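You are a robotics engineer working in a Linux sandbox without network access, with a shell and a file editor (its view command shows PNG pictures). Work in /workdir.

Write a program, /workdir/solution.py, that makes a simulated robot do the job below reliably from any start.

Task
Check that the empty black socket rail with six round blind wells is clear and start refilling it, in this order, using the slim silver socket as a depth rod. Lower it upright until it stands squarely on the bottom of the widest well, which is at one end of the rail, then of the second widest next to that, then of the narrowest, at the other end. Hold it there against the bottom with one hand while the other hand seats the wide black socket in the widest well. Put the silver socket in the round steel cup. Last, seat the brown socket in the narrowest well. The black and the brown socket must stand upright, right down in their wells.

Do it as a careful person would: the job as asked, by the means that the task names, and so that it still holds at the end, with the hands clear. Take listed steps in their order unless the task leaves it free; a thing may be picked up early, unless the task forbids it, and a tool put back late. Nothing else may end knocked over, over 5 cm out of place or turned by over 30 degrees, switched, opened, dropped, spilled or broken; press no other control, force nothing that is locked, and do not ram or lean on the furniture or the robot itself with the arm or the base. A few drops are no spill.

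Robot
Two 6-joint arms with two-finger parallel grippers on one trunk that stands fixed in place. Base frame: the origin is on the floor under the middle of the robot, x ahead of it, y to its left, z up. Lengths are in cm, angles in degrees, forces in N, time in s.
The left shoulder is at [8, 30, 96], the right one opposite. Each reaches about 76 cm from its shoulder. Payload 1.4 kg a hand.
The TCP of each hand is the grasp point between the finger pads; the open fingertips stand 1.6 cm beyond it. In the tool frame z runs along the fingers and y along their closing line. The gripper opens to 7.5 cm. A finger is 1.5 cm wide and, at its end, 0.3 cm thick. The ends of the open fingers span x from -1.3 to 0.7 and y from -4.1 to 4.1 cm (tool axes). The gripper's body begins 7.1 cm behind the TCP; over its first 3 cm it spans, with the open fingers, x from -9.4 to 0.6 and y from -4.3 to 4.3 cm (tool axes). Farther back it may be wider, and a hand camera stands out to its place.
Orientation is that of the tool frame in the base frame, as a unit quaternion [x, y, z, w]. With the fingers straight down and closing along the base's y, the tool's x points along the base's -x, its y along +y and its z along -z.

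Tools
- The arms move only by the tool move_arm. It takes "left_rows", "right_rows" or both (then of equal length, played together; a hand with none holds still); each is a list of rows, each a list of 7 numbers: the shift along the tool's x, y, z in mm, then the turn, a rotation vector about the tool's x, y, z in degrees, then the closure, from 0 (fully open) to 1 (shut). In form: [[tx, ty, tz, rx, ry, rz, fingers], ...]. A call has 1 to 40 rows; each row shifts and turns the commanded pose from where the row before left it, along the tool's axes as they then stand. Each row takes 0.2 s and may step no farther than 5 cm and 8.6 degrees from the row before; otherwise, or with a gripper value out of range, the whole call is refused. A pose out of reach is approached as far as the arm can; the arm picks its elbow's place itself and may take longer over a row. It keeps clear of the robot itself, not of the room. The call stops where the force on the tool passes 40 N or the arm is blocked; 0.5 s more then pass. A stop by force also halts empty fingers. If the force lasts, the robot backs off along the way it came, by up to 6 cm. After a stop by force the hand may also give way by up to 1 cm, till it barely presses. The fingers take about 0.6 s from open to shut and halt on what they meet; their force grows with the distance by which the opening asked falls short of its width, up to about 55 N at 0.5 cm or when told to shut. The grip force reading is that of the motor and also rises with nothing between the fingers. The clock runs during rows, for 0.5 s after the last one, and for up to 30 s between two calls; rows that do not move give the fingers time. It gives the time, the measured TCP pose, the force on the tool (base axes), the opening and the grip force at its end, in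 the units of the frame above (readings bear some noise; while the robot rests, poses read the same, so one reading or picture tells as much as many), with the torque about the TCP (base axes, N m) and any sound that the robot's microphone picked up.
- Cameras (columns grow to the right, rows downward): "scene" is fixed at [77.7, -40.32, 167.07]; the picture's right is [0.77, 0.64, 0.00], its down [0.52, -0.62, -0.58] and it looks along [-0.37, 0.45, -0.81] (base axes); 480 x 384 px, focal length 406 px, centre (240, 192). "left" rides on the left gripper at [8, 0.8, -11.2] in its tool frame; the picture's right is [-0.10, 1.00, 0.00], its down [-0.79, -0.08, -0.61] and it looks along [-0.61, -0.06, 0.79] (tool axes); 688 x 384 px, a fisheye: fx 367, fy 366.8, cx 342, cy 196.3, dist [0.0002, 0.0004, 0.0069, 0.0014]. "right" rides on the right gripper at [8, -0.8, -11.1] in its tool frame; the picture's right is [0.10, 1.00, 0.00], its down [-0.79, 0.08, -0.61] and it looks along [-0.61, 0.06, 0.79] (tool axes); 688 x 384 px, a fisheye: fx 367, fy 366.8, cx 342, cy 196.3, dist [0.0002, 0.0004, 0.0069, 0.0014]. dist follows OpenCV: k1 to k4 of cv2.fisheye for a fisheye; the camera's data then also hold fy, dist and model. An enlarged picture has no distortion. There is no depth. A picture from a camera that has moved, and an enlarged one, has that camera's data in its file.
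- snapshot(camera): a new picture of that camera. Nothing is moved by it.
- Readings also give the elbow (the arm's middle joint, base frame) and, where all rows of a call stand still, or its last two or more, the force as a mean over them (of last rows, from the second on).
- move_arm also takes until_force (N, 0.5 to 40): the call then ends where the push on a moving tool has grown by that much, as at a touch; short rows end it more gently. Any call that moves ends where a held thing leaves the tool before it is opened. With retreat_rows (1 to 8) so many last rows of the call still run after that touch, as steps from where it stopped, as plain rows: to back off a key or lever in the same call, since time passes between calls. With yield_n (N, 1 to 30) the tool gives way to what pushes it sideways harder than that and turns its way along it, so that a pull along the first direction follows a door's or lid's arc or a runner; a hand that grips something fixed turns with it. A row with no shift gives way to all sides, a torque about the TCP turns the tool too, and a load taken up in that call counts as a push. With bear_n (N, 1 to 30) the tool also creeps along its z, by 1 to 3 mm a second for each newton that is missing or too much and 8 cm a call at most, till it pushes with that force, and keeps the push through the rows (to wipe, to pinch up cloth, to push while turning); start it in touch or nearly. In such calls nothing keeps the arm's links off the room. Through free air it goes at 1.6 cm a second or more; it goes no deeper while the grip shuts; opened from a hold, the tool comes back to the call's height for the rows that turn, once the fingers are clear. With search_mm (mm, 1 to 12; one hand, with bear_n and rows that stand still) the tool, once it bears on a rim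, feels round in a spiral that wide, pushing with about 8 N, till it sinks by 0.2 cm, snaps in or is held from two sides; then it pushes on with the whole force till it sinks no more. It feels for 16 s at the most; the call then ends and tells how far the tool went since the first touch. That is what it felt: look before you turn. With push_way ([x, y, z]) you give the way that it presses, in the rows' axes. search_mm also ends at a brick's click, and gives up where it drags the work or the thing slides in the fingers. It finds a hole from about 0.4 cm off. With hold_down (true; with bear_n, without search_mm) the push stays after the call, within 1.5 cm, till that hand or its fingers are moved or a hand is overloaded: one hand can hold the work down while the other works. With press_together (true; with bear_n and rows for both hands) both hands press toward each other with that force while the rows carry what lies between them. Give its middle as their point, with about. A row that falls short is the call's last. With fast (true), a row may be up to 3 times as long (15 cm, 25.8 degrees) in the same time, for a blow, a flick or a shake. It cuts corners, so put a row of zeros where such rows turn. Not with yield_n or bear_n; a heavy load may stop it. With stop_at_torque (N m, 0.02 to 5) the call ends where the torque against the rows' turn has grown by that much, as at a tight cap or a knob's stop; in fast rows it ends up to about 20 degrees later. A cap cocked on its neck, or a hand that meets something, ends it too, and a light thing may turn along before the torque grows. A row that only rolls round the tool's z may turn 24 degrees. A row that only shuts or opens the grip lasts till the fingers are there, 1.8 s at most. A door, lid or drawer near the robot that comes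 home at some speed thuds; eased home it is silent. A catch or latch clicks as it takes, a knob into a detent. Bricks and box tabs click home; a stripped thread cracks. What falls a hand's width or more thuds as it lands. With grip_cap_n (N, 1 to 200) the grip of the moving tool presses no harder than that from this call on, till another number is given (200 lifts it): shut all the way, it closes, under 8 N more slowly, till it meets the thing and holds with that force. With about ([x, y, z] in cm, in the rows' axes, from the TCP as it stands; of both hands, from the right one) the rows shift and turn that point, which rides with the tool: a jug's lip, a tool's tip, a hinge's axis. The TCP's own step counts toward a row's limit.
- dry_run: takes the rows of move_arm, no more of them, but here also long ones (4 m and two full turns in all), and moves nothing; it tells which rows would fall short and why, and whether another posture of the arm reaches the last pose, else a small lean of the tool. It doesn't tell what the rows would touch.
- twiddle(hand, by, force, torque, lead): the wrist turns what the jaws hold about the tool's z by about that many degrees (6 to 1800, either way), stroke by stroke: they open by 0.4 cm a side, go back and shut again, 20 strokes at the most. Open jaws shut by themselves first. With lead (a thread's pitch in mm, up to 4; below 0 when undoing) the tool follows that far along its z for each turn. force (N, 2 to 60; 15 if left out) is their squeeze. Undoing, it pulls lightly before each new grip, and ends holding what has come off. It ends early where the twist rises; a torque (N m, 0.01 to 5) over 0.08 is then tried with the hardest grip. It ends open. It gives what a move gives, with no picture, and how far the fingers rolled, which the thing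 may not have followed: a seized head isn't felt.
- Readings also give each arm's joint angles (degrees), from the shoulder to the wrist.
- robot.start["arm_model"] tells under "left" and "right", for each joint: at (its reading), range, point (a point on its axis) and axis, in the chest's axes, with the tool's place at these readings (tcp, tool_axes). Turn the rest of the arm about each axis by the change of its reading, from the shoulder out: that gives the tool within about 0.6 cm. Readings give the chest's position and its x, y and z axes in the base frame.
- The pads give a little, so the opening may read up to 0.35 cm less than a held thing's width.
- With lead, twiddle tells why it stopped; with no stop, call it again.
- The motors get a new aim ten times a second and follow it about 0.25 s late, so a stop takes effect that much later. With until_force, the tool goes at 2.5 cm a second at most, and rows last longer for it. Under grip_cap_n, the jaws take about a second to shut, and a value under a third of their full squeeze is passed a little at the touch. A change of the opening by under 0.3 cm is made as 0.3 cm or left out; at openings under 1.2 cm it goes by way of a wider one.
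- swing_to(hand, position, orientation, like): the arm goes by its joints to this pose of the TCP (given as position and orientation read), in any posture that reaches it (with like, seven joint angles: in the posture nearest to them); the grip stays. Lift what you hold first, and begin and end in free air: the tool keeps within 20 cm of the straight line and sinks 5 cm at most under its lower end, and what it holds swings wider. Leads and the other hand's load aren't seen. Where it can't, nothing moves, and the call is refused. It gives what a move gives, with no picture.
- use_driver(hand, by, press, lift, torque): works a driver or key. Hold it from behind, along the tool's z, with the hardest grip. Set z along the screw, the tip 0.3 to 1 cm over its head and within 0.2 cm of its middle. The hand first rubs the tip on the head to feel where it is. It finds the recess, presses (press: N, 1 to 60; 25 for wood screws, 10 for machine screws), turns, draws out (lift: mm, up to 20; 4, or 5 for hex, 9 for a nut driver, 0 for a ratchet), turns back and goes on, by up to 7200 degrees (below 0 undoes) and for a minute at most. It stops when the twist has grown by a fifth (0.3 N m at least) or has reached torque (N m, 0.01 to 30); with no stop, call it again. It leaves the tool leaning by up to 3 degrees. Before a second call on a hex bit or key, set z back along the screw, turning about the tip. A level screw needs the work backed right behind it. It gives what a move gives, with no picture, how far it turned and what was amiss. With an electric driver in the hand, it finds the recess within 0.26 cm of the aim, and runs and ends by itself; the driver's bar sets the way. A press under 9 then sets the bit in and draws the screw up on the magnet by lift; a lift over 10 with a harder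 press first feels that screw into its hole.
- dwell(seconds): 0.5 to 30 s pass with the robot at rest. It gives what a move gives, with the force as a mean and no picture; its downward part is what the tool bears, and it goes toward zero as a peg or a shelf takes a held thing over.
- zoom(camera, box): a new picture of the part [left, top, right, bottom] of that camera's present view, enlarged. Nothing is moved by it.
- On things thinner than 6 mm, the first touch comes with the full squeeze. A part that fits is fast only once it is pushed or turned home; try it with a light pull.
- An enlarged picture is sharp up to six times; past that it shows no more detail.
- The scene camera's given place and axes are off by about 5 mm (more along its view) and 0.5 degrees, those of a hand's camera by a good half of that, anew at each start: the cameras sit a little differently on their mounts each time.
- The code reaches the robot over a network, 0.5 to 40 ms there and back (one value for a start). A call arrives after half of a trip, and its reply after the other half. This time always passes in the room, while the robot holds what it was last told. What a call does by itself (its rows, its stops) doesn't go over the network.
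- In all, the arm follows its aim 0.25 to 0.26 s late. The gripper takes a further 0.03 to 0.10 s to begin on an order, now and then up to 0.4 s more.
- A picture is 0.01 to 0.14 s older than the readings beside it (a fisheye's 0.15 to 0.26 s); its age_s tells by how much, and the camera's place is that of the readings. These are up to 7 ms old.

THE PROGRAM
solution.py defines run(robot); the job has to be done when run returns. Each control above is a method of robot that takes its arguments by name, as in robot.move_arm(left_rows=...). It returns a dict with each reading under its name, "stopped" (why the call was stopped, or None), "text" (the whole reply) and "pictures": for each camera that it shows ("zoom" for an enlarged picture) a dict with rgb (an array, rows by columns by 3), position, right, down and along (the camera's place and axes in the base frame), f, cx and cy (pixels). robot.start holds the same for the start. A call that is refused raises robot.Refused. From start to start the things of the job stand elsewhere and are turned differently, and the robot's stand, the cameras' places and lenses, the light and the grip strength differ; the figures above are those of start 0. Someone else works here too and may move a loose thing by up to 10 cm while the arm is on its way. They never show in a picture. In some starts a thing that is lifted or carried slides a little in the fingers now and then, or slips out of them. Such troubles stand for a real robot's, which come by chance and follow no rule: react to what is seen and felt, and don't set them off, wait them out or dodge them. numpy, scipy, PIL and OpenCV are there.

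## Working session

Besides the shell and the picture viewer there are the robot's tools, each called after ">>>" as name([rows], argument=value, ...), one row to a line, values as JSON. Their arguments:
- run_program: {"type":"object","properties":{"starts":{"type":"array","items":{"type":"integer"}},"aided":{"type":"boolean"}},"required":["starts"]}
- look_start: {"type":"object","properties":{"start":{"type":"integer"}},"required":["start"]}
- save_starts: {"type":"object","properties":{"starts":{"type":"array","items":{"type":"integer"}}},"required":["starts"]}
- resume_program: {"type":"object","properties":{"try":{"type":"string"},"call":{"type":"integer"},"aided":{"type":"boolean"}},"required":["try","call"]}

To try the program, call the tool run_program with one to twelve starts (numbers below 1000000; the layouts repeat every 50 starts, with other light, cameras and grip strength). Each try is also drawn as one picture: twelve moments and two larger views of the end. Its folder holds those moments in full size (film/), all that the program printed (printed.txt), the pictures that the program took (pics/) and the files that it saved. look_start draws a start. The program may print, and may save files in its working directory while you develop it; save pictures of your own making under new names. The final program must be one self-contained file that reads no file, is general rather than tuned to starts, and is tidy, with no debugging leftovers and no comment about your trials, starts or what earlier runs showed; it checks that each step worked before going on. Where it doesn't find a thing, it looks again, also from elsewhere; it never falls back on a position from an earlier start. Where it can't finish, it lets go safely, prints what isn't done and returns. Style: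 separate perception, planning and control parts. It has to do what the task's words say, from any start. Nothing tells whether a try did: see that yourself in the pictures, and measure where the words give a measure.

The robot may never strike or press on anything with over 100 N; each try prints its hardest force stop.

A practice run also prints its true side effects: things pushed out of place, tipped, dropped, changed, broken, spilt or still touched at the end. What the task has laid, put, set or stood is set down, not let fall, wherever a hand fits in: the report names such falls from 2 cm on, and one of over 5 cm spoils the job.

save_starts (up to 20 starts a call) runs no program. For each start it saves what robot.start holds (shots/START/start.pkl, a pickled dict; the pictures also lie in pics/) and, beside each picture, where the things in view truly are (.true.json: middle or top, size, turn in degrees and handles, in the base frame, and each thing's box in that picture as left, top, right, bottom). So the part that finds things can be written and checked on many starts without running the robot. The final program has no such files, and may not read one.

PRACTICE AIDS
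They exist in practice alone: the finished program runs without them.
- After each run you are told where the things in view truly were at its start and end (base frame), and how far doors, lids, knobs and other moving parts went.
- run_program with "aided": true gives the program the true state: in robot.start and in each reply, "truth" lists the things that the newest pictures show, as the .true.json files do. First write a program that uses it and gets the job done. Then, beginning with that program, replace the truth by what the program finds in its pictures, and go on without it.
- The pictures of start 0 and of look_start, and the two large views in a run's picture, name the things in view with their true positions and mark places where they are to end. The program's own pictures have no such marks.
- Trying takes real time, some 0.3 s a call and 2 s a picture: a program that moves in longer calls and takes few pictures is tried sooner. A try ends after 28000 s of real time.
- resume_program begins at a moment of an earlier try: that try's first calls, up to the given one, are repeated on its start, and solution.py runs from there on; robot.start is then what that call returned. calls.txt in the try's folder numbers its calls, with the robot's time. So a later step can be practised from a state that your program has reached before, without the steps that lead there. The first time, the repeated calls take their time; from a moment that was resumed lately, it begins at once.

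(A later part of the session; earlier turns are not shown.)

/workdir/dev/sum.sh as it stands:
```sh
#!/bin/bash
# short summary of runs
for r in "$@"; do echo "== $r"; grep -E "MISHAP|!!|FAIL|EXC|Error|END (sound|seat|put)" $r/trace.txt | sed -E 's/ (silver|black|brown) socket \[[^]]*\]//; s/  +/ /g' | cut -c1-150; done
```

>>> run_program(starts=[165,105,176,177,178,179,180,181,182,183,184,185], aided=true)

```text
start 165: the program ran to its end; ended at 365 s after 321 calls; force stops 0; side effects: none; picture: runs/030_start165/film.png
truly, at the start (base frame, cm): deep socket middle [53.0, 12.4, 88.5], turned 47.0 degrees; 21 mm well of the 14 to 21 mm rail top [62.0, 6.9, 86.4], turned -120.0 degrees; 19 mm well of the 14 to 21 mm rail top [60.2, 3.8, 86.4], turned -120.0 degrees; 14 mm well of the 14 to 21 mm rail top [53.8, -7.3, 86.4], turned -120.0 degrees; impact socket middle [43.5, 16.2, 87.5], turned -10.0 degrees; steel parts cup middle [66.5, -20.5, 88.5], turned -148.0 degrees; wrench socket middle [42.8, -12.2, 88.0], turned -168.0 degrees; angle iron middle [39.5, -36.3, 87.5], turned -90.0 degrees; box of staples middle [41.5, 36.0, 87.7], turned -80.0 degrees; wire wheel eye shield middle [43.4, 44.5, 107.3], turned to -0.0 degrees (shut 0.0, open 70.0); wire wheel middle [53.0, 44.5, 98.5], turned to 0.0 degrees (shut 0.0, open 360.0); tape measure middle [53.9, -46.8, 89.5], turned -50.0 degrees; grinder switch middle [46.1, 56.0, 89.6], turned to -0.0 degrees (shut 0.0, open 50.0); socket rail middle [58.0, 0.0, 87.1], turned -120.0 degrees; grinding wheel middle [53.0, 67.5, 98.5], turned to 0.0 degrees (shut 0.0, open 360.0)
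truly, at the end (base frame, cm): deep socket middle [66.2, -20.7, 88.8], turned 12.0 degrees; 21 mm well of the 14 to 21 mm rail top [62.0, 7.0, 86.4], turned -120.0 degrees; 19 mm well of the 14 to 21 mm rail top [60.1, 3.9, 86.4], turned -120.0 degrees; 14 mm well of the 14 to 21 mm rail top [53.8, -7.3, 86.4], turned -120.0 degrees; impact socket middle [61.8, 7.1, 87.9], turned -13.0 degrees; steel parts cup middle [66.5, -20.5, 88.5], turned -148.0 degrees; wrench socket middle [53.6, -7.3, 88.4], turned -168.0 degrees; wire wheel eye shield middle [43.4, 44.5, 107.3], turned to -0.0 degrees (shut 0.0, open 70.0); angle iron middle [39.5, -36.3, 87.5], turned -90.0 degrees; box of staples middle [41.5, 36.0, 87.7], turned -80.0 degrees; wire wheel middle [53.0, 44.5, 98.5], turned to 0.0 degrees (shut 0.0, open 360.0); tape measure middle [53.9, -46.8, 89.5], turned -50.0 degrees; grinder switch middle [46.1, 56.0, 89.6], turned to -0.0 degrees (shut 0.0, open 50.0); socket rail middle [58.0, 0.1, 87.1], turned -120.0 degrees; grinding wheel middle [53.0, 67.5, 98.5], turned to 0.0 degrees (shut 0.0, open 360.0)
truly, parts that move: wire wheel eye shield turns from 0 (shut) to 70 (open) degrees: -0 at the start, -0 to -0 on the way, -0 at the end; wire wheel turns from 0 (shut) to 360 (open) degrees: 0 at the start, 0 to 0 on the way, 0 at the end; grinder switch turns from 0 (shut) to 50 (open) degrees: -0 at the start, -0 to -0 on the way, -0 at the end; grinding wheel turns from 0 (shut) to 360 (open) degrees: 0 at the start, 0 to 0 on the way, 0 at the end

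start 105: the program ran to its end; ended at 408 s after 344 calls; force stops 0; side effects: none; picture: runs/030_start105/film.png
truly, at the start (base frame, cm): deep socket middle [44.1, 1.2, 88.5], turned -72.0 degrees; 21 mm well of the 14 to 21 mm rail top [62.0, 6.9, 86.4], turned -120.0 degrees; 19 mm well of the 14 to 21 mm rail top [60.2, 3.8, 86.4], turned -120.0 degrees; 14 mm well of the 14 to 21 mm rail top [53.8, -7.3, 86.4], turned -120.0 degrees; impact socket middle [60.7, 22.8, 87.5], turned 148.0 degrees; steel parts cup middle [73.5, -19.0, 88.5], turned -148.0 degrees; wrench socket middle [60.0, -20.3, 88.0], turned 156.0 degrees; angle iron middle [39.5, -36.3, 87.5], turned -90.0 degrees; box of staples middle [41.5, 36.0, 87.7], turned -80.0 degrees; wire wheel eye shield middle [43.4, 44.5, 107.3], turned to -0.0 degrees (shut 0.0, open 70.0); wire wheel middle [53.0, 44.5, 98.5], turned to 0.0 degrees (shut 0.0, open 360.0); tape measure middle [53.9, -46.8, 89.5], turned -50.0 degrees; grinder switch middle [46.1, 56.0, 89.6], turned to -0.0 degrees (shut 0.0, open 50.0); socket rail middle [58.0, 0.0, 87.1], turned -120.0 degrees; grinding wheel eye shield middle [43.4, 67.5, 107.3], turned to -0.0 degrees (shut 0.0, open 70.0); grinding wheel middle [53.0, 67.5, 98.5], turned to 0.0 degrees (shut 0.0, open 360.0)
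truly, at the end (base frame, cm): deep socket middle [73.6, -19.3, 88.8], turned -86.0 degrees; 21 mm well of the 14 to 21 mm rail top [61.9, 6.8, 86.4], turned -120.0 degrees; 19 mm well of the 14 to 21 mm rail top [60.1, 3.7, 86.4], turned -120.0 degrees; 14 mm well of the 14 to 21 mm rail top [53.6, -7.4, 86.4], turned -120.0 degrees; impact socket middle [61.8, 7.0, 87.9], turned 133.0 degrees; steel parts cup middle [73.5, -19.0, 88.5], turned -148.0 degrees; wrench socket middle [53.6, -7.4, 88.4], turned 170.0 degrees; wire wheel eye shield middle [43.4, 44.5, 107.3], turned to -0.0 degrees (shut 0.0, open 70.0); box of staples middle [41.5, 36.0, 87.7], turned -80.0 degrees; angle iron middle [39.5, -36.3, 87.5], turned -90.0 degrees; wire wheel middle [53.0, 44.5, 98.5], turned to 0.0 degrees (shut 0.0, open 360.0); tape measure middle [53.9, -46.8, 89.5], turned -50.0 degrees; grinder switch middle [46.1, 56.0, 89.6], turned to -0.0 degrees (shut 0.0, open 50.0); grinding wheel eye shield middle [43.4, 67.5, 107.3], turned to -0.0 degrees (shut 0.0, open 70.0); socket rail middle [57.9, -0.1, 87.1], turned -120.0 degrees; grinding wheel middle [53.0, 67.5, 98.5], turned to 0.0 degrees (shut 0.0, open 360.0)
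truly, parts that move: wire wheel eye shield turns from 0 (shut) to 70 (open) degrees: -0 at the start, -0 to -0 on the way, -0 at the end; wire wheel turns from 0 (shut) to 360 (open) degrees: 0 at the start, 0 to 0 on the way, 0 at the end; grinder switch turns from 0 (shut) to 50 (open) degrees: -0 at the start, -0 to -0 on the way, -0 at the end; grinding wheel eye shield turns from 0 (shut) to 70 (open) degrees: -0 at the start, -0 to -0 on the way, -0 at the end; grinding wheel turns from 0 (shut) to 360 (open) degrees: 0 at the start, 0 to 0 on the way, 0 at the end

start 176: the program ran to its end; ended at 391 s after 344 calls; force stops 0; side effects: none; picture: runs/030_start176/film.png
truly, at the start (base frame, cm): deep socket middle [42.9, 9.5, 88.5], turned -61.0 degrees; 21 mm well of the 14 to 21 mm rail top [57.0, 11.9, 86.4], turned -120.0 degrees; 19 mm well of the 14 to 21 mm rail top [55.2, 8.8, 86.4], turned -120.0 degrees; 14 mm well of the 14 to 21 mm rail top [48.8, -2.3, 86.4], turned -120.0 degrees; impact socket middle [51.8, 18.1, 87.5], turned -109.0 degrees; steel parts cup middle [62.2, -18.4, 88.5], turned -6.0 degrees; wrench socket middle [45.5, -15.6, 88.0], turned 134.0 degrees; angle iron middle [34.5, -31.3, 87.5], turned -90.0 degrees; box of staples middle [36.5, 41.0, 87.7], turned -80.0 degrees; tape measure middle [48.9, -41.8, 89.5], turned -50.0 degrees; wire wheel middle [48.0, 49.5, 98.5], turned to 0.0 degrees (shut 0.0, open 360.0); wire wheel eye shield middle [38.4, 49.5, 107.3], turned to -0.0 degrees (shut 0.0, open 70.0); socket rail middle [53.0, 5.0, 87.1], turned -120.0 degrees; ratchet strap middle [76.4, -31.9, 89.5], turned -60.0 degrees; bench grinder cord middle [75.1, 41.2, 90.0]; club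 hammer middle [70.3, -46.9, 87.9], turned 177.0 degrees
truly, at the end (base frame, cm): deep socket middle [62.5, -18.2, 88.8], turned -97.0 degrees; 21 mm well of the 14 to 21 mm rail top [57.1, 12.0, 86.4], turned -120.0 degrees; 19 mm well of the 14 to 21 mm rail top [55.3, 8.9, 86.4], turned -120.0 degrees; 14 mm well of the 14 to 21 mm rail top [48.9, -2.3, 86.4], turned -120.0 degrees; impact socket middle [57.0, 12.1, 87.9], turned -114.0 degrees; steel parts cup middle [62.2, -18.4, 88.5], turned -6.0 degrees; wrench socket middle [48.8, -2.4, 88.4], turned 147.0 degrees; angle iron middle [34.5, -31.3, 87.5], turned -90.0 degrees; box of staples middle [36.5, 41.0, 87.7], turned -80.0 degrees; wire wheel eye shield middle [38.4, 49.5, 107.3], turned to -0.0 degrees (shut 0.0, open 70.0); tape measure middle [48.9, -41.8, 89.5], turned -50.0 degrees; wire wheel middle [48.0, 49.5, 98.5], turned to 0.0 degrees (shut 0.0, open 360.0); socket rail middle [53.1, 5.1, 87.1], turned -120.0 degrees
truly, parts that move: wire wheel turns from 0 (shut) to 360 (open) degrees: 0 at the start, 0 to 0 on the way, 0 at the end; wire wheel eye shield turns from 0 (shut) to 70 (open) degrees: -0 at the start, -0 to -0 on the way, -0 at the end

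start 177: the program ran to its end; ended at 471 s after 400 calls; force stops 0; side effects: none; picture: runs/030_start177/film.png
truly, at the start (base frame, cm): deep socket middle [50.6, 7.9, 88.5], turned -124.0 degrees; 21 mm well of the 14 to 21 mm rail top [72.0, 16.9, 86.4], turned -120.0 degrees; 19 mm well of the 14 to 21 mm rail top [70.2, 13.8, 86.4], turned -120.0 degrees; 14 mm well of the 14 to 21 mm rail top [63.8, 2.7, 86.4], turned -120.0 degrees; impact socket middle [52.4, 26.6, 87.5], turned -138.0 degrees; steel parts cup middle [66.5, -23.9, 88.5], turned 85.0 degrees; wrench socket middle [61.5, -4.7, 88.0], turned 120.0 degrees; angle iron middle [49.5, -26.3, 87.5], turned -90.0 degrees; box of staples middle [51.5, 46.0, 87.7], turned -80.0 degrees; tape measure middle [63.9, -36.8, 89.5], turned -50.0 degrees; wire wheel eye shield middle [53.4, 54.5, 107.3], turned to -0.0 degrees (shut 0.0, open 70.0); socket rail middle [68.0, 10.0, 87.1], turned -120.0 degrees; wire wheel middle [63.0, 54.5, 98.5], turned to 0.0 degrees (shut 0.0, open 360.0); grinder switch middle [56.1, 66.0, 89.6], turned to -0.0 degrees (shut 0.0, open 50.0)
truly, at the end (base frame, cm): deep socket middle [67.1, -24.2, 88.8], turned 147.0 degrees; 21 mm well of the 14 to 21 mm rail top [71.9, 16.7, 86.4], turned -120.0 degrees; 19 mm well of the 14 to 21 mm rail top [70.1, 13.6, 86.4], turned -120.0 degrees; 14 mm well of the 14 to 21 mm rail top [63.7, 2.4, 86.4], turned -120.0 degrees; impact socket middle [71.9, 16.7, 87.9], turned -151.0 degrees; steel parts cup middle [66.5, -23.9, 88.5], turned 85.0 degrees; wrench socket middle [63.6, 2.5, 88.4], turned 136.0 degrees; angle iron middle [49.5, -26.3, 87.5], turned -90.0 degrees; box of staples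 middle [51.5, 46.0, 87.7], turned -80.0 degrees; wire wheel eye shield middle [53.4, 54.5, 107.3], turned to -0.0 degrees (shut 0.0, open 70.0); tape measure middle [63.9, -36.8, 89.5], turned -50.0 degrees; wire wheel middle [63.0, 54.5, 98.5], turned to 0.0 degrees (shut 0.0, open 360.0)
truly, parts that move: wire wheel eye shield turns from 0 (shut) to 70 (open) degrees: -0 at the start, -0 to -0 on the way, -0 at the end; wire wheel turns from 0 (shut) to 360 (open) degrees: 0 at the start, 0 to 0 on the way, 0 at the end; grinder switch turns from 0 (shut) to 50 (open) degrees: -0 at the start, -0 to -0 on the way, -0 at the end

start 178: the program ran to its end; ended at 766 s after 514 calls; force stops 0; side effects: none; picture: runs/030_start178/film.png
truly, at the start (base frame, cm): deep socket middle [47.0, -10.0, 88.5], turned -92.0 degrees; 21 mm well of the 14 to 21 mm rail top [62.0, 6.9, 86.4], turned -120.0 degrees; 19 mm well of the 14 to 21 mm rail top [60.2, 3.8, 86.4], turned -120.0 degrees; 14 mm well of the 14 to 21 mm rail top [53.8, -7.3, 86.4], turned -120.0 degrees; impact socket middle [44.2, 8.7, 87.5], turned 41.0 degrees; steel parts cup middle [56.4, -34.6, 88.5], turned 47.0 degrees; wrench socket middle [45.3, -20.0, 88.0], turned -106.0 degrees; angle iron middle [39.5, -36.3, 87.5], turned -90.0 degrees; box of staples middle [41.5, 36.0, 87.7], turned -80.0 degrees; wire wheel middle [53.0, 44.5, 98.5], turned to 0.0 degrees (shut 0.0, open 360.0); tape measure middle [53.9, -46.8, 89.5], turned -50.0 degrees; grinder switch middle [46.1, 56.0, 89.6], turned to -0.0 degrees (shut 0.0, open 50.0); socket rail middle [58.0, 0.0, 87.1], turned -120.0 degrees; grinding wheel middle [53.0, 67.5, 98.5], turned to 0.0 degrees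 (shut 0.0, open 360.0)
truly, at the end (base frame, cm): deep socket middle [46.9, -3.0, 88.5], turned -73.0 degrees; 21 mm well of the 14 to 21 mm rail top [62.1, 6.9, 86.4], turned -120.0 degrees; 19 mm well of the 14 to 21 mm rail top [60.2, 3.8, 86.4], turned -120.0 degrees; 14 mm well of the 14 to 21 mm rail top [53.8, -7.3, 86.4], turned -120.0 degrees; impact socket middle [50.8, 6.7, 87.5], turned -8.0 degrees; steel parts cup middle [56.4, -34.6, 88.5], turned 47.0 degrees; wrench socket middle [45.3, -20.0, 88.0], turned -106.0 degrees; angle iron middle [39.5, -36.3, 87.5], turned -90.0 degrees; box of staples middle [41.5, 36.0, 87.7], turned -80.0 degrees; wire wheel middle [53.0, 44.5, 98.5], turned to 0.0 degrees (shut 0.0, open 360.0); tape measure middle [53.9, -46.8, 89.5], turned -50.0 degrees; grinder switch middle [46.1, 56.0, 89.6], turned to -0.0 degrees (shut 0.0, open 50.0); socket rail middle [58.0, 0.0, 87.1], turned -120.0 degrees
truly, parts that move: wire wheel turns from 0 (shut) to 360 (open) degrees: 0 at the start, 0 to 0 on the way, 0 at the end; grinder switch turns from 0 (shut) to 50 (open) degrees: -0 at the start, -0 to -0 on the way, -0 at the end; grinding wheel turns from 0 (shut) to 360 (open) degrees: 0 at the start, 0 to 0 on the way, 0 at the end
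208 Mishap: the left arm stopped: stopped in row 11 (left hand): the held thing left the tool; the commanded pose is now the measured one.
301 Mishap: the left hand can't get where it should.
329 Mishap: the left hand can't get where it should.
345 Mishap: the left hand can't get where it should.
410 Mishap: the left hand did not get round the black socket.
481 Mishap: the left hand did not get round the black socket.
514 Gave up (the left hand did not get round the black socket). Not done: seat the black socket while the silver one is held down; put the silver socket in the cup; seat the brown socket.

start 179: the program ran to its end; ended at 403 s after 336 calls; force stops 0; side effects: none; picture: runs/030_start179/film.png
truly, at the start (base frame, cm): deep socket middle [50.3, 9.5, 88.5], turned 162.0 degrees; 21 mm well of the 14 to 21 mm rail top [67.0, 6.9, 86.4], turned -120.0 degrees; 19 mm well of the 14 to 21 mm rail top [65.2, 3.8, 86.4], turned -120.0 degrees; 14 mm well of the 14 to 21 mm rail top [58.8, -7.3, 86.4], turned -120.0 degrees; impact socket middle [68.5, 18.2, 87.5], turned 43.0 degrees; steel parts cup middle [81.3, -21.7, 88.5], turned 131.0 degrees; wrench socket middle [48.8, -7.6, 88.0], turned -114.0 degrees; angle iron middle [44.5, -36.3, 87.5], turned -90.0 degrees; box of staples middle [46.5, 36.0, 87.7], turned -80.0 degrees; wire wheel eye shield middle [48.4, 44.5, 107.3], turned to -0.0 degrees (shut 0.0, open 70.0); wire wheel middle [58.0, 44.5, 98.5], turned to 0.0 degrees (shut 0.0, open 360.0); tape measure middle [58.9, -46.8, 89.5], turned -50.0 degrees; grinder switch middle [51.1, 56.0, 89.6], turned to -0.0 degrees (shut 0.0, open 50.0); socket rail middle [63.0, 0.0, 87.1], turned -120.0 degrees
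truly, at the end (base frame, cm): deep socket middle [78.7, -22.0, 88.8], turned 131.0 degrees; 21 mm well of the 14 to 21 mm rail top [66.9, 6.3, 86.4], turned -121.0 degrees; 19 mm well of the 14 to 21 mm rail top [65.0, 3.2, 86.4], turned -121.0 degrees; 14 mm well of the 14 to 21 mm rail top [58.3, -7.7, 86.4], turned -121.0 degrees; impact socket middle [67.0, 6.2, 87.9], turned 29.0 degrees; steel parts cup middle [81.3, -21.7, 88.5], turned 132.0 degrees; wrench socket middle [58.1, -7.7, 88.4], turned -120.0 degrees; wire wheel eye shield middle [48.4, 44.5, 107.3], turned to -0.0 degrees (shut 0.0, open 70.0); box of staples middle [46.5, 36.0, 87.7], turned -80.0 degrees; angle iron middle [44.5, -36.3, 87.5], turned -90.0 degrees; wire wheel middle [58.0, 44.5, 98.5], turned to 0.0 degrees (shut 0.0, open 360.0); grinder switch middle [51.1, 56.0, 89.6], turned to -0.0 degrees (shut 0.0, open 50.0); tape measure middle [58.9, -46.8, 89.5], turned -50.0 degrees
truly, parts that move: wire wheel eye shield turns from 0 (shut) to 70 (open) degrees: -0 at the start, -0 to -0 on the way, -0 at the end; wire wheel turns from 0 (shut) to 360 (open) degrees: 0 at the start, 0 to 0 on the way, 0 at the end; grinder switch turns from 0 (shut) to 50 (open) degrees: -0 at the start, -0 to -0 on the way, -0 at the end

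start 180: the program ran to its end; ended at 382 s after 338 calls; force stops 0; side effects: none; picture: runs/030_start180/film.png
truly, at the start (base frame, cm): deep socket middle [42.2, 3.3, 88.5], turned -175.0 degrees; 21 mm well of the 14 to 21 mm rail top [62.0, 6.9, 86.4], turned -120.0 degrees; 19 mm well of the 14 to 21 mm rail top [60.2, 3.8, 86.4], turned -120.0 degrees; 14 mm well of the 14 to 21 mm rail top [53.8, -7.3, 86.4], turned -120.0 degrees; impact socket middle [43.2, 18.3, 87.5], turned 90.0 degrees; steel parts cup middle [53.5, -31.7, 88.5], turned -70.0 degrees; wrench socket middle [46.0, -14.5, 88.0], turned 27.0 degrees; angle iron middle [39.5, -36.3, 87.5], turned -90.0 degrees; box of staples middle [41.5, 36.0, 87.7], turned -80.0 degrees; wire wheel eye shield middle [43.4, 44.5, 107.3], turned to -0.0 degrees (shut 0.0, open 70.0); wire wheel middle [53.0, 44.5, 98.5], turned to 0.0 degrees (shut 0.0, open 360.0); tape measure middle [53.9, -46.8, 89.5], turned -50.0 degrees; grinder switch middle [46.1, 56.0, 89.6], turned to -0.0 degrees (shut 0.0, open 50.0); socket rail middle [58.0, 0.0, 87.1], turned -120.0 degrees; grinding wheel eye shield middle [43.4, 67.5, 107.3], turned to -0.0 degrees (shut 0.0, open 70.0); grinding wheel middle [53.0, 67.5, 98.5], turned to 0.0 degrees (shut 0.0, open 360.0)
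truly, at the end (base frame, cm): deep socket middle [53.5, -31.5, 88.8], turned 143.0 degrees; 21 mm well of the 14 to 21 mm rail top [62.1, 6.9, 86.4], turned -120.0 degrees; 19 mm well of the 14 to 21 mm rail top [60.3, 3.8, 86.4], turned -120.0 degrees; 14 mm well of the 14 to 21 mm rail top [53.8, -7.3, 86.4], turned -120.0 degrees; impact socket middle [62.2, 6.9, 87.9], turned 87.0 degrees; steel parts cup middle [53.5, -31.7, 88.5], turned -71.0 degrees; wrench socket middle [53.8, -7.3, 88.4], turned 30.0 degrees; angle iron middle [39.5, -36.3, 87.5], turned -90.0 degrees; wire wheel eye shield middle [43.4, 44.5, 107.3], turned to -0.0 degrees (shut 0.0, open 70.0); box of staples middle [41.5, 36.0, 87.7], turned -80.0 degrees; wire wheel middle [53.0, 44.5, 98.5], turned to 0.0 degrees (shut 0.0, open 360.0); tape measure middle [53.9, -46.8, 89.5], turned -50.0 degrees; grinder switch middle [46.1, 56.0, 89.6], turned to -0.0 degrees (shut 0.0, open 50.0); grinding wheel eye shield middle [43.4, 67.5, 107.3], turned to -0.0 degrees (shut 0.0, open 70.0); socket rail middle [58.1, 0.0, 87.1], turned -120.0 degrees; grinding wheel middle [53.0, 67.5, 98.5], turned to 0.0 degrees (shut 0.0, open 360.0)
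truly, parts that move: wire wheel eye shield turns from 0 (shut) to 70 (open) degrees: -0 at the start, -0 to -0 on the way, -0 at the end; wire wheel turns from 0 (shut) to 360 (open) degrees: 0 at the start, 0 to 0 on the way, 0 at the end; grinder switch turns from 0 (shut) to 50 (open) degrees: -0 at the start, -0 to -0 on the way, -0 at the end; grinding wheel eye shield turns from 0 (shut) to 70 (open) degrees: -0 at the start, -0 to -0 on the way, -0 at the end; grinding wheel turns from 0 (shut) to 360 (open) degrees: 0 at the start, 0 to 0 on the way, 0 at the end

start 181: the program ran to its end; ended at 424 s after 358 calls; force stops 0; side effects: none; picture: runs/030_start181/film.png
truly, at the start (base frame, cm): deep socket middle [45.0, 5.9, 88.5], turned 21.0 degrees; 21 mm well of the 14 to 21 mm rail top [67.0, 11.9, 86.4], turned -120.0 degrees; 19 mm well of the 14 to 21 mm rail top [65.2, 8.8, 86.4], turned -120.0 degrees; 14 mm well of the 14 to 21 mm rail top [58.8, -2.3, 86.4], turned -120.0 degrees; impact socket middle [51.5, 30.6, 87.5], turned -88.0 degrees; steel parts cup middle [72.2, -27.2, 88.5], turned 158.0 degrees; wrench socket middle [64.5, -7.5, 88.0], turned -90.0 degrees; angle iron middle [44.5, -31.3, 87.5], turned -90.0 degrees; box of staples middle [46.5, 41.0, 87.7], turned -80.0 degrees; tape measure middle [58.9, -41.8, 89.5], turned -50.0 degrees; wire wheel eye shield middle [48.4, 49.5, 107.3], turned to -0.0 degrees (shut 0.0, open 70.0); wire wheel middle [58.0, 49.5, 98.5], turned to 0.0 degrees (shut 0.0, open 360.0); grinder switch middle [51.1, 61.0, 89.6], turned to -0.0 degrees (shut 0.0, open 50.0); socket rail middle [63.0, 5.0, 87.1], turned -120.0 degrees
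truly, at the end (base frame, cm): deep socket middle [72.7, -27.2, 88.8], turned -34.0 degrees; 21 mm well of the 14 to 21 mm rail top [67.0, 11.7, 86.4], turned -120.0 degrees; 19 mm well of the 14 to 21 mm rail top [65.2, 8.5, 86.4], turned -120.0 degrees; 14 mm well of the 14 to 21 mm rail top [58.7, -2.5, 86.4], turned -120.0 degrees; impact socket middle [67.2, 11.6, 87.9], turned -104.0 degrees; steel parts cup middle [72.2, -27.2, 88.5], turned 158.0 degrees; wrench socket middle [58.7, -2.5, 88.4], turned -94.0 degrees; angle iron middle [44.5, -31.3, 87.5], turned -90.0 degrees; box of staples middle [46.5, 41.0, 87.7], turned -80.0 degrees; wire wheel eye shield middle [48.4, 49.5, 107.3], turned to -0.0 degrees (shut 0.0, open 70.0); tape measure middle [58.9, -41.8, 89.5], turned -50.0 degrees; wire wheel middle [58.0, 49.5, 98.5], turned to 0.0 degrees (shut 0.0, open 360.0); grinder switch middle [51.1, 61.0, 89.6], turned to -0.0 degrees (shut 0.0, open 50.0); socket rail middle [63.0, 4.8, 87.1], turned -120.0 degrees
truly, parts that move: wire wheel eye shield turns from 0 (shut) to 70 (open) degrees: -0 at the start, -0 to -0 on the way, -0 at the end; wire wheel turns from 0 (shut) to 360 (open) degrees: 0 at the start, 0 to 0 on the way, 0 at the end; grinder switch turns from 0 (shut) to 50 (open) degrees: -0 at the start, -0 to -0 on the way, -0 at the end; grinding wheel eye shield turns from 0 (shut) to 70 (open) degrees: -0 at the start, -0 to -0 on the way, -0 at the end

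start 182: the program ran to its end; ended at 443 s after 377 calls; force stops 0; side effects: none; picture: runs/030_start182/film.png
truly, at the start (base frame, cm): deep socket middle [43.0, -6.2, 88.5], turned -122.0 degrees; 21 mm well of the 14 to 21 mm rail top [67.0, 1.9, 86.4], turned -120.0 degrees; 19 mm well of the 14 to 21 mm rail top [65.2, -1.2, 86.4], turned -120.0 degrees; 14 mm well of the 14 to 21 mm rail top [58.8, -12.3, 86.4], turned -120.0 degrees; impact socket middle [52.4, 15.0, 87.5], turned -134.0 degrees; steel parts cup middle [68.5, -27.0, 88.5], turned -24.0 degrees; wrench socket middle [51.6, -23.9, 88.0], turned -132.0 degrees; angle iron middle [44.5, -41.3, 87.5], turned -90.0 degrees; box of staples middle [46.5, 31.0, 87.7], turned -80.0 degrees; wire wheel eye shield middle [48.4, 39.5, 107.3], turned to -0.0 degrees (shut 0.0, open 70.0); tape measure middle [58.9, -51.8, 89.5], turned -50.0 degrees; grinder switch middle [51.1, 51.0, 89.6], turned to -0.0 degrees (shut 0.0, open 50.0); wire wheel middle [58.0, 39.5, 98.5], turned to 0.0 degrees (shut 0.0, open 360.0); socket rail middle [63.0, -5.0, 87.1], turned -120.0 degrees; grinding wheel eye shield middle [48.4, 62.5, 107.3], turned to -0.0 degrees (shut 0.0, open 70.0); grinding wheel middle [58.0, 62.5, 98.5], turned to 0.0 degrees (shut 0.0, open 360.0)
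truly, at the end (base frame, cm): deep socket middle [67.5, -27.3, 88.8], turned -144.0 degrees; 21 mm well of the 14 to 21 mm rail top [66.7, 1.7, 86.4], turned -120.0 degrees; 19 mm well of the 14 to 21 mm rail top [64.9, -1.5, 86.4], turned -120.0 degrees; 14 mm well of the 14 to 21 mm rail top [58.5, -12.6, 86.4], turned -120.0 degrees; impact socket middle [66.8, 1.7, 87.9], turned -155.0 degrees; steel parts cup middle [68.5, -27.0, 88.5], turned -24.0 degrees; wrench socket middle [58.7, -12.7, 88.4], turned -120.0 degrees; box of staples middle [46.5, 31.0, 87.7], turned -80.0 degrees; wire wheel eye shield middle [48.4, 39.5, 107.3], turned to -0.0 degrees (shut 0.0, open 70.0); angle iron middle [44.5, -41.3, 87.5], turned -90.0 degrees; wire wheel middle [58.0, 39.5, 98.5], turned to 0.0 degrees (shut 0.0, open 360.0); grinder switch middle [51.1, 51.0, 89.6], turned to -0.0 degrees (shut 0.0, open 50.0); tape measure middle [58.9, -51.8, 89.5], turned -50.0 degrees; grinding wheel eye shield middle [48.4, 62.5, 107.3], turned to -0.0 degrees (shut 0.0, open 70.0); grinding wheel middle [58.0, 62.5, 98.5], turned to 0.0 degrees (shut 0.0, open 360.0)
truly, parts that move: wire wheel eye shield turns from 0 (shut) to 70 (open) degrees: -0 at the start, -0 to -0 on the way, -0 at the end; grinder switch turns from 0 (shut) to 50 (open) degrees: -0 at the start, -0 to -0 on the way, -0 at the end; wire wheel turns from 0 (shut) to 360 (open) degrees: 0 at the start, 0 to 0 on the way, 0 at the end; grinding wheel eye shield turns from 0 (shut) to 70 (open) degrees: -0 at the start, -0 to -0 on the way, -0 at the end; grinding wheel turns from 0 (shut) to 360 (open) degrees: 0 at the start, 0 to 0 on the way, 0 at the end

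start 183: the program ran to its end; ended at 358 s after 306 calls; force stops 0; side effects: none; picture: runs/030_start183/film.png
truly, at the start (base frame, cm): deep socket middle [43.3, 12.8, 88.5], turned 40.0 degrees; 21 mm well of the 14 to 21 mm rail top [57.0, 6.9, 86.4], turned -120.0 degrees; 19 mm well of the 14 to 21 mm rail top [55.2, 3.8, 86.4], turned -120.0 degrees; 14 mm well of the 14 to 21 mm rail top [48.8, -7.3, 86.4], turned -120.0 degrees; impact socket middle [45.4, 26.1, 87.5], turned 84.0 degrees; steel parts cup middle [64.9, -19.2, 88.5], turned 176.0 degrees; wrench socket middle [39.7, -5.4, 88.0], turned 138.0 degrees; angle iron middle [34.5, -36.3, 87.5], turned -90.0 degrees; box of staples middle [36.5, 36.0, 87.7], turned -80.0 degrees; wire wheel middle [48.0, 44.5, 98.5], turned to 0.0 degrees (shut 0.0, open 360.0); tape measure middle [48.9, -46.8, 89.5], turned -50.0 degrees; bench grinder cord middle [75.1, 36.2, 90.0]; socket rail middle [53.0, 0.0, 87.1], turned -120.0 degrees; ratchet strap middle [76.4, -36.9, 89.5], turned -60.0 degrees; grinding wheel middle [48.0, 67.5, 98.5], turned to 0.0 degrees (shut 0.0, open 360.0); bench grinder plug middle [86.7, 27.0, 110.0], turned -90.0 degrees
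truly, at the end (base frame, cm): deep socket middle [65.0, -19.4, 88.8], turned 6.0 degrees; 21 mm well of the 14 to 21 mm rail top [56.9, 6.8, 86.4], turned -120.0 degrees; 19 mm well of the 14 to 21 mm rail top [55.1, 3.6, 86.4], turned -120.0 degrees; 14 mm well of the 14 to 21 mm rail top [48.7, -7.5, 86.4], turned -120.0 degrees; impact socket middle [56.8, 6.7, 87.9], turned 67.0 degrees; steel parts cup middle [64.9, -19.2, 88.5], turned 177.0 degrees; wrench socket middle [48.7, -7.6, 88.4], turned 131.0 degrees; wire wheel eye shield middle [38.4, 44.5, 107.3], turned to -0.0 degrees (shut 0.0, open 70.0); box of staples middle [36.5, 36.0, 87.7], turned -80.0 degrees; angle iron middle [34.5, -36.3, 87.5], turned -90.0 degrees; wire wheel middle [48.0, 44.5, 98.5], turned to 0.0 degrees (shut 0.0, open 360.0); tape measure middle [48.9, -46.8, 89.5], turned -50.0 degrees; grinding wheel eye shield middle [38.4, 67.5, 107.3], turned to -0.0 degrees (shut 0.0, open 70.0); socket rail middle [52.9, -0.2, 87.1], turned -120.0 degrees; grinding wheel middle [48.0, 67.5, 98.5], turned to 0.0 degrees (shut 0.0, open 360.0)
truly, parts that move: wire wheel turns from 0 (shut) to 360 (open) degrees: 0 at the start, 0 to 0 on the way, 0 at the end; grinding wheel turns from 0 (shut) to 360 (open) degrees: 0 at the start, 0 to 0 on the way, 0 at the end; grinding wheel eye shield turns from 0 (shut) to 70 (open) degrees: -0 at the start, -0 to -0 on the way, -0 at the end; wire wheel eye shield turns from 0 (shut) to 70 (open) degrees: -0 at the start, -0 to -0 on the way, -0 at the end

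start 184: the program ran to its end; ended at 377 s after 328 calls; force stops 0; side effects: none; picture: runs/030_start184/film.png
truly, at the start (base frame, cm): deep socket middle [40.5, 5.9, 88.5], turned 160.0 degrees; 21 mm well of the 14 to 21 mm rail top [62.0, 6.9, 86.4], turned -120.0 degrees; 19 mm well of the 14 to 21 mm rail top [60.2, 3.8, 86.4], turned -120.0 degrees; 14 mm well of the 14 to 21 mm rail top [53.8, -7.3, 86.4], turned -120.0 degrees; impact socket middle [49.0, 19.8, 87.5], turned 159.0 degrees; steel parts cup middle [61.1, -34.1, 88.5], turned -85.0 degrees; wrench socket middle [41.4, -2.9, 88.0], turned 76.0 degrees; angle iron middle [39.5, -36.3, 87.5], turned -90.0 degrees; box of staples middle [41.5, 36.0, 87.7], turned -80.0 degrees; wire wheel eye shield middle [43.4, 44.5, 107.3], turned to -0.0 degrees (shut 0.0, open 70.0); wire wheel middle [53.0, 44.5, 98.5], turned to 0.0 degrees (shut 0.0, open 360.0); tape measure middle [53.9, -46.8, 89.5], turned -50.0 degrees; grinder switch middle [46.1, 56.0, 89.6], turned to -0.0 degrees (shut 0.0, open 50.0); socket rail middle [58.0, 0.0, 87.1], turned -120.0 degrees
truly, at the end (base frame, cm): deep socket middle [61.3, -34.5, 88.8], turned 108.0 degrees; 21 mm well of the 14 to 21 mm rail top [62.0, 6.8, 86.4], turned -120.0 degrees; 19 mm well of the 14 to 21 mm rail top [60.2, 3.7, 86.4], turned -120.0 degrees; 14 mm well of the 14 to 21 mm rail top [53.8, -7.4, 86.4], turned -120.0 degrees; impact socket middle [61.9, 6.7, 87.9], turned 150.0 degrees; steel parts cup middle [61.1, -34.1, 88.5], turned -85.0 degrees; wrench socket middle [53.7, -7.5, 88.4], turned 64.0 degrees; box of staples middle [41.5, 36.0, 87.7], turned -80.0 degrees; angle iron middle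 [39.5, -36.3, 87.5], turned -90.0 degrees; wire wheel eye shield middle [43.4, 44.5, 107.3], turned to -0.0 degrees (shut 0.0, open 70.0); wire wheel middle [53.0, 44.5, 98.5], turned to 0.0 degrees (shut 0.0, open 360.0); tape measure middle [53.9, -46.8, 89.5], turned -50.0 degrees; grinder switch middle [46.1, 56.0, 89.6], turned to -0.0 degrees (shut 0.0, open 50.0); socket rail middle [58.0, -0.1, 87.1], turned -120.0 degrees
truly, parts that move: wire wheel eye shield turns from 0 (shut) to 70 (open) degrees: -0 at the start, -0 to -0 on the way, -0 at the end; wire wheel turns from 0 (shut) to 360 (open) degrees: 0 at the start, 0 to 0 on the way, 0 at the end; grinder switch turns from 0 (shut) to 50 (open) degrees: -0 at the start, -0 to -0 on the way, -0 at the end

start 185: the program ran to its end; ended at 381 s after 324 calls; force stops 0; side effects: none; picture: runs/030_start185/film.png
truly, at the start (base frame, cm): deep socket middle [39.8, -5.0, 88.5], turned -38.0 degrees; 21 mm well of the 14 to 21 mm rail top [62.0, 6.9, 86.4], turned -120.0 degrees; 19 mm well of the 14 to 21 mm rail top [60.2, 3.8, 86.4], turned -120.0 degrees; 14 mm well of the 14 to 21 mm rail top [53.8, -7.3, 86.4], turned -120.0 degrees; impact socket middle [37.9, 16.4, 87.5], turned -90.0 degrees; steel parts cup middle [55.0, -32.7, 88.5], turned 109.0 degrees; wrench socket middle [44.4, -26.5, 88.0], turned 54.0 degrees; angle iron middle [39.5, -36.3, 87.5], turned -90.0 degrees; box of staples middle [41.5, 36.0, 87.7], turned -80.0 degrees; wire wheel eye shield middle [43.4, 44.5, 107.3], turned to -0.0 degrees (shut 0.0, open 70.0); wire wheel middle [53.0, 44.5, 98.5], turned to 0.0 degrees (shut 0.0, open 360.0); tape measure middle [53.9, -46.8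, 89.5], turned -50.0 degrees; grinder switch middle [46.1, 56.0, 89.6], turned to -0.0 degrees (shut 0.0, open 50.0); socket rail middle [58.0, 0.0, 87.1], turned -120.0 degrees; grinding wheel middle [53.0, 67.5, 98.5], turned to 0.0 degrees (shut 0.0, open 360.0)
truly, at the end (base frame, cm): deep socket middle [55.0, -32.6, 88.8], turned -76.0 degrees; 21 mm well of the 14 to 21 mm rail top [62.1, 7.0, 86.4], turned -120.0 degrees; 19 mm well of the 14 to 21 mm rail top [60.3, 3.9, 86.4], turned -120.0 degrees; 14 mm well of the 14 to 21 mm rail top [53.9, -7.3, 86.4], turned -120.0 degrees; impact socket middle [62.1, 7.0, 87.9], turned -88.0 degrees; steel parts cup middle [55.0, -32.7, 88.5], turned 109.0 degrees; wrench socket middle [53.8, -7.4, 88.4], turned 75.0 degrees; wire wheel eye shield middle [43.4, 44.5, 107.3], turned to -0.0 degrees (shut 0.0, open 70.0); box of staples middle [41.5, 36.0, 87.7], turned -80.0 degrees; angle iron middle [39.5, -36.3, 87.5], turned -90.0 degrees; wire wheel middle [53.0, 44.5, 98.5], turned to 0.0 degrees (shut 0.0, open 360.0); tape measure middle [53.9, -46.8, 89.5], turned -50.0 degrees; grinder switch middle [46.1, 56.0, 89.6], turned to -0.0 degrees (shut 0.0, open 50.0); socket rail middle [58.1, 0.1, 87.1], turned -120.0 degrees; grinding wheel middle [53.0, 67.5, 98.5], turned to 0.0 degrees (shut 0.0, open 360.0)
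truly, parts that move: wire wheel eye shield turns from 0 (shut) to 70 (open) degrees: -0 at the start, -0 to -0 on the way, -0 at the end; wire wheel turns from 0 (shut) to 360 (open) degrees: 0 at the start, 0 to 0 on the way, 0 at the end; grinder switch turns from 0 (shut) to 50 (open) degrees: -0 at the start, -0 to -0 on the way, -0 at the end; grinding wheel turns from 0 (shut) to 360 (open) degrees: 0 at the start, 0 to 0 on the way, 0 at the end
```

```bash
cd /workdir; bash dev/sum.sh runs/030_start178; wc -l runs/030_start178/trace.txt; ls runs/030_start178
```

```text
== runs/030_start178
 74 END sound left t=85.3 0 rel [ 8. -0.46 0.4 ] silver [ 8. -0.46 0.4 ] 0 
110 END sound left t=123.0 1 rel [ 4.28 -0.42 0.4 ] silver [ 4.28 -0.42 0.4 ] 1 
181 END sound right t=207.3 1 rel [-8.55 -0.2 0.4 ] silver [-8.55 -0.2 0.4 ] 1 
 !! 208 stopped in row 11 (left hand): the held thing left the tool; the commanded pose is now the measured one 
 208 settle l 1 calls EXC [ 3.4 0.38 -1.41] 3.5
208 END seat left t=242.8 90 rel [8.54 7.01 0. ] silver [-8.5 -0.29 0.4 ] 0 EXC
MISHAP 208 Mishap: the left arm stopped: stopped in row 11 (left hand): the held thing left the tool; the commanded pose is now the measured one.
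 301 settle l 3 calls EXC [-0.95 -0.29 -3.86] 3.2
301 END pick left t=384.9 1 rel [-8.55 -0.2 0.4 ] silver [-8.55 -0.2 0.4 ] 1 EXC
MISHAP 301 Mishap: the left hand can't get where it should.
 329 settle l 3 calls EXC [-8.37 1.5 5.89] 109.0
MISHAP 329 Mishap: the left hand can't get where it should.
 345 settle l 3 calls EXC [-5.53 1.69 4.66] 81.4
MISHAP 345 Mishap: the left hand can't get where it should.
410 END pick left t=585.0 0 rel [-8.55 -0.2 0.4 ] silver [-8.55 -0.2 0.4 ] 0 EXC
MISHAP 410 Mishap: the left hand did not get round the black socket.
481 END pick left t=718.0 0 rel [-8.6 -0.11 0.4 ] silver [-8.6 -0.11 0.4 ] 0 EXC
MISHAP 481 Mishap: the left hand did not get round the black socket.
MISHAP 514 Gave up (the left hand did not get round the black socket). Not done: seat the black socket while the silver one is held down; put the silv
201 runs/030_start178/trace.txt
calls.txt
film
film.png
pics
printed.txt
solution.py
trace.pkl
trace.txt
```

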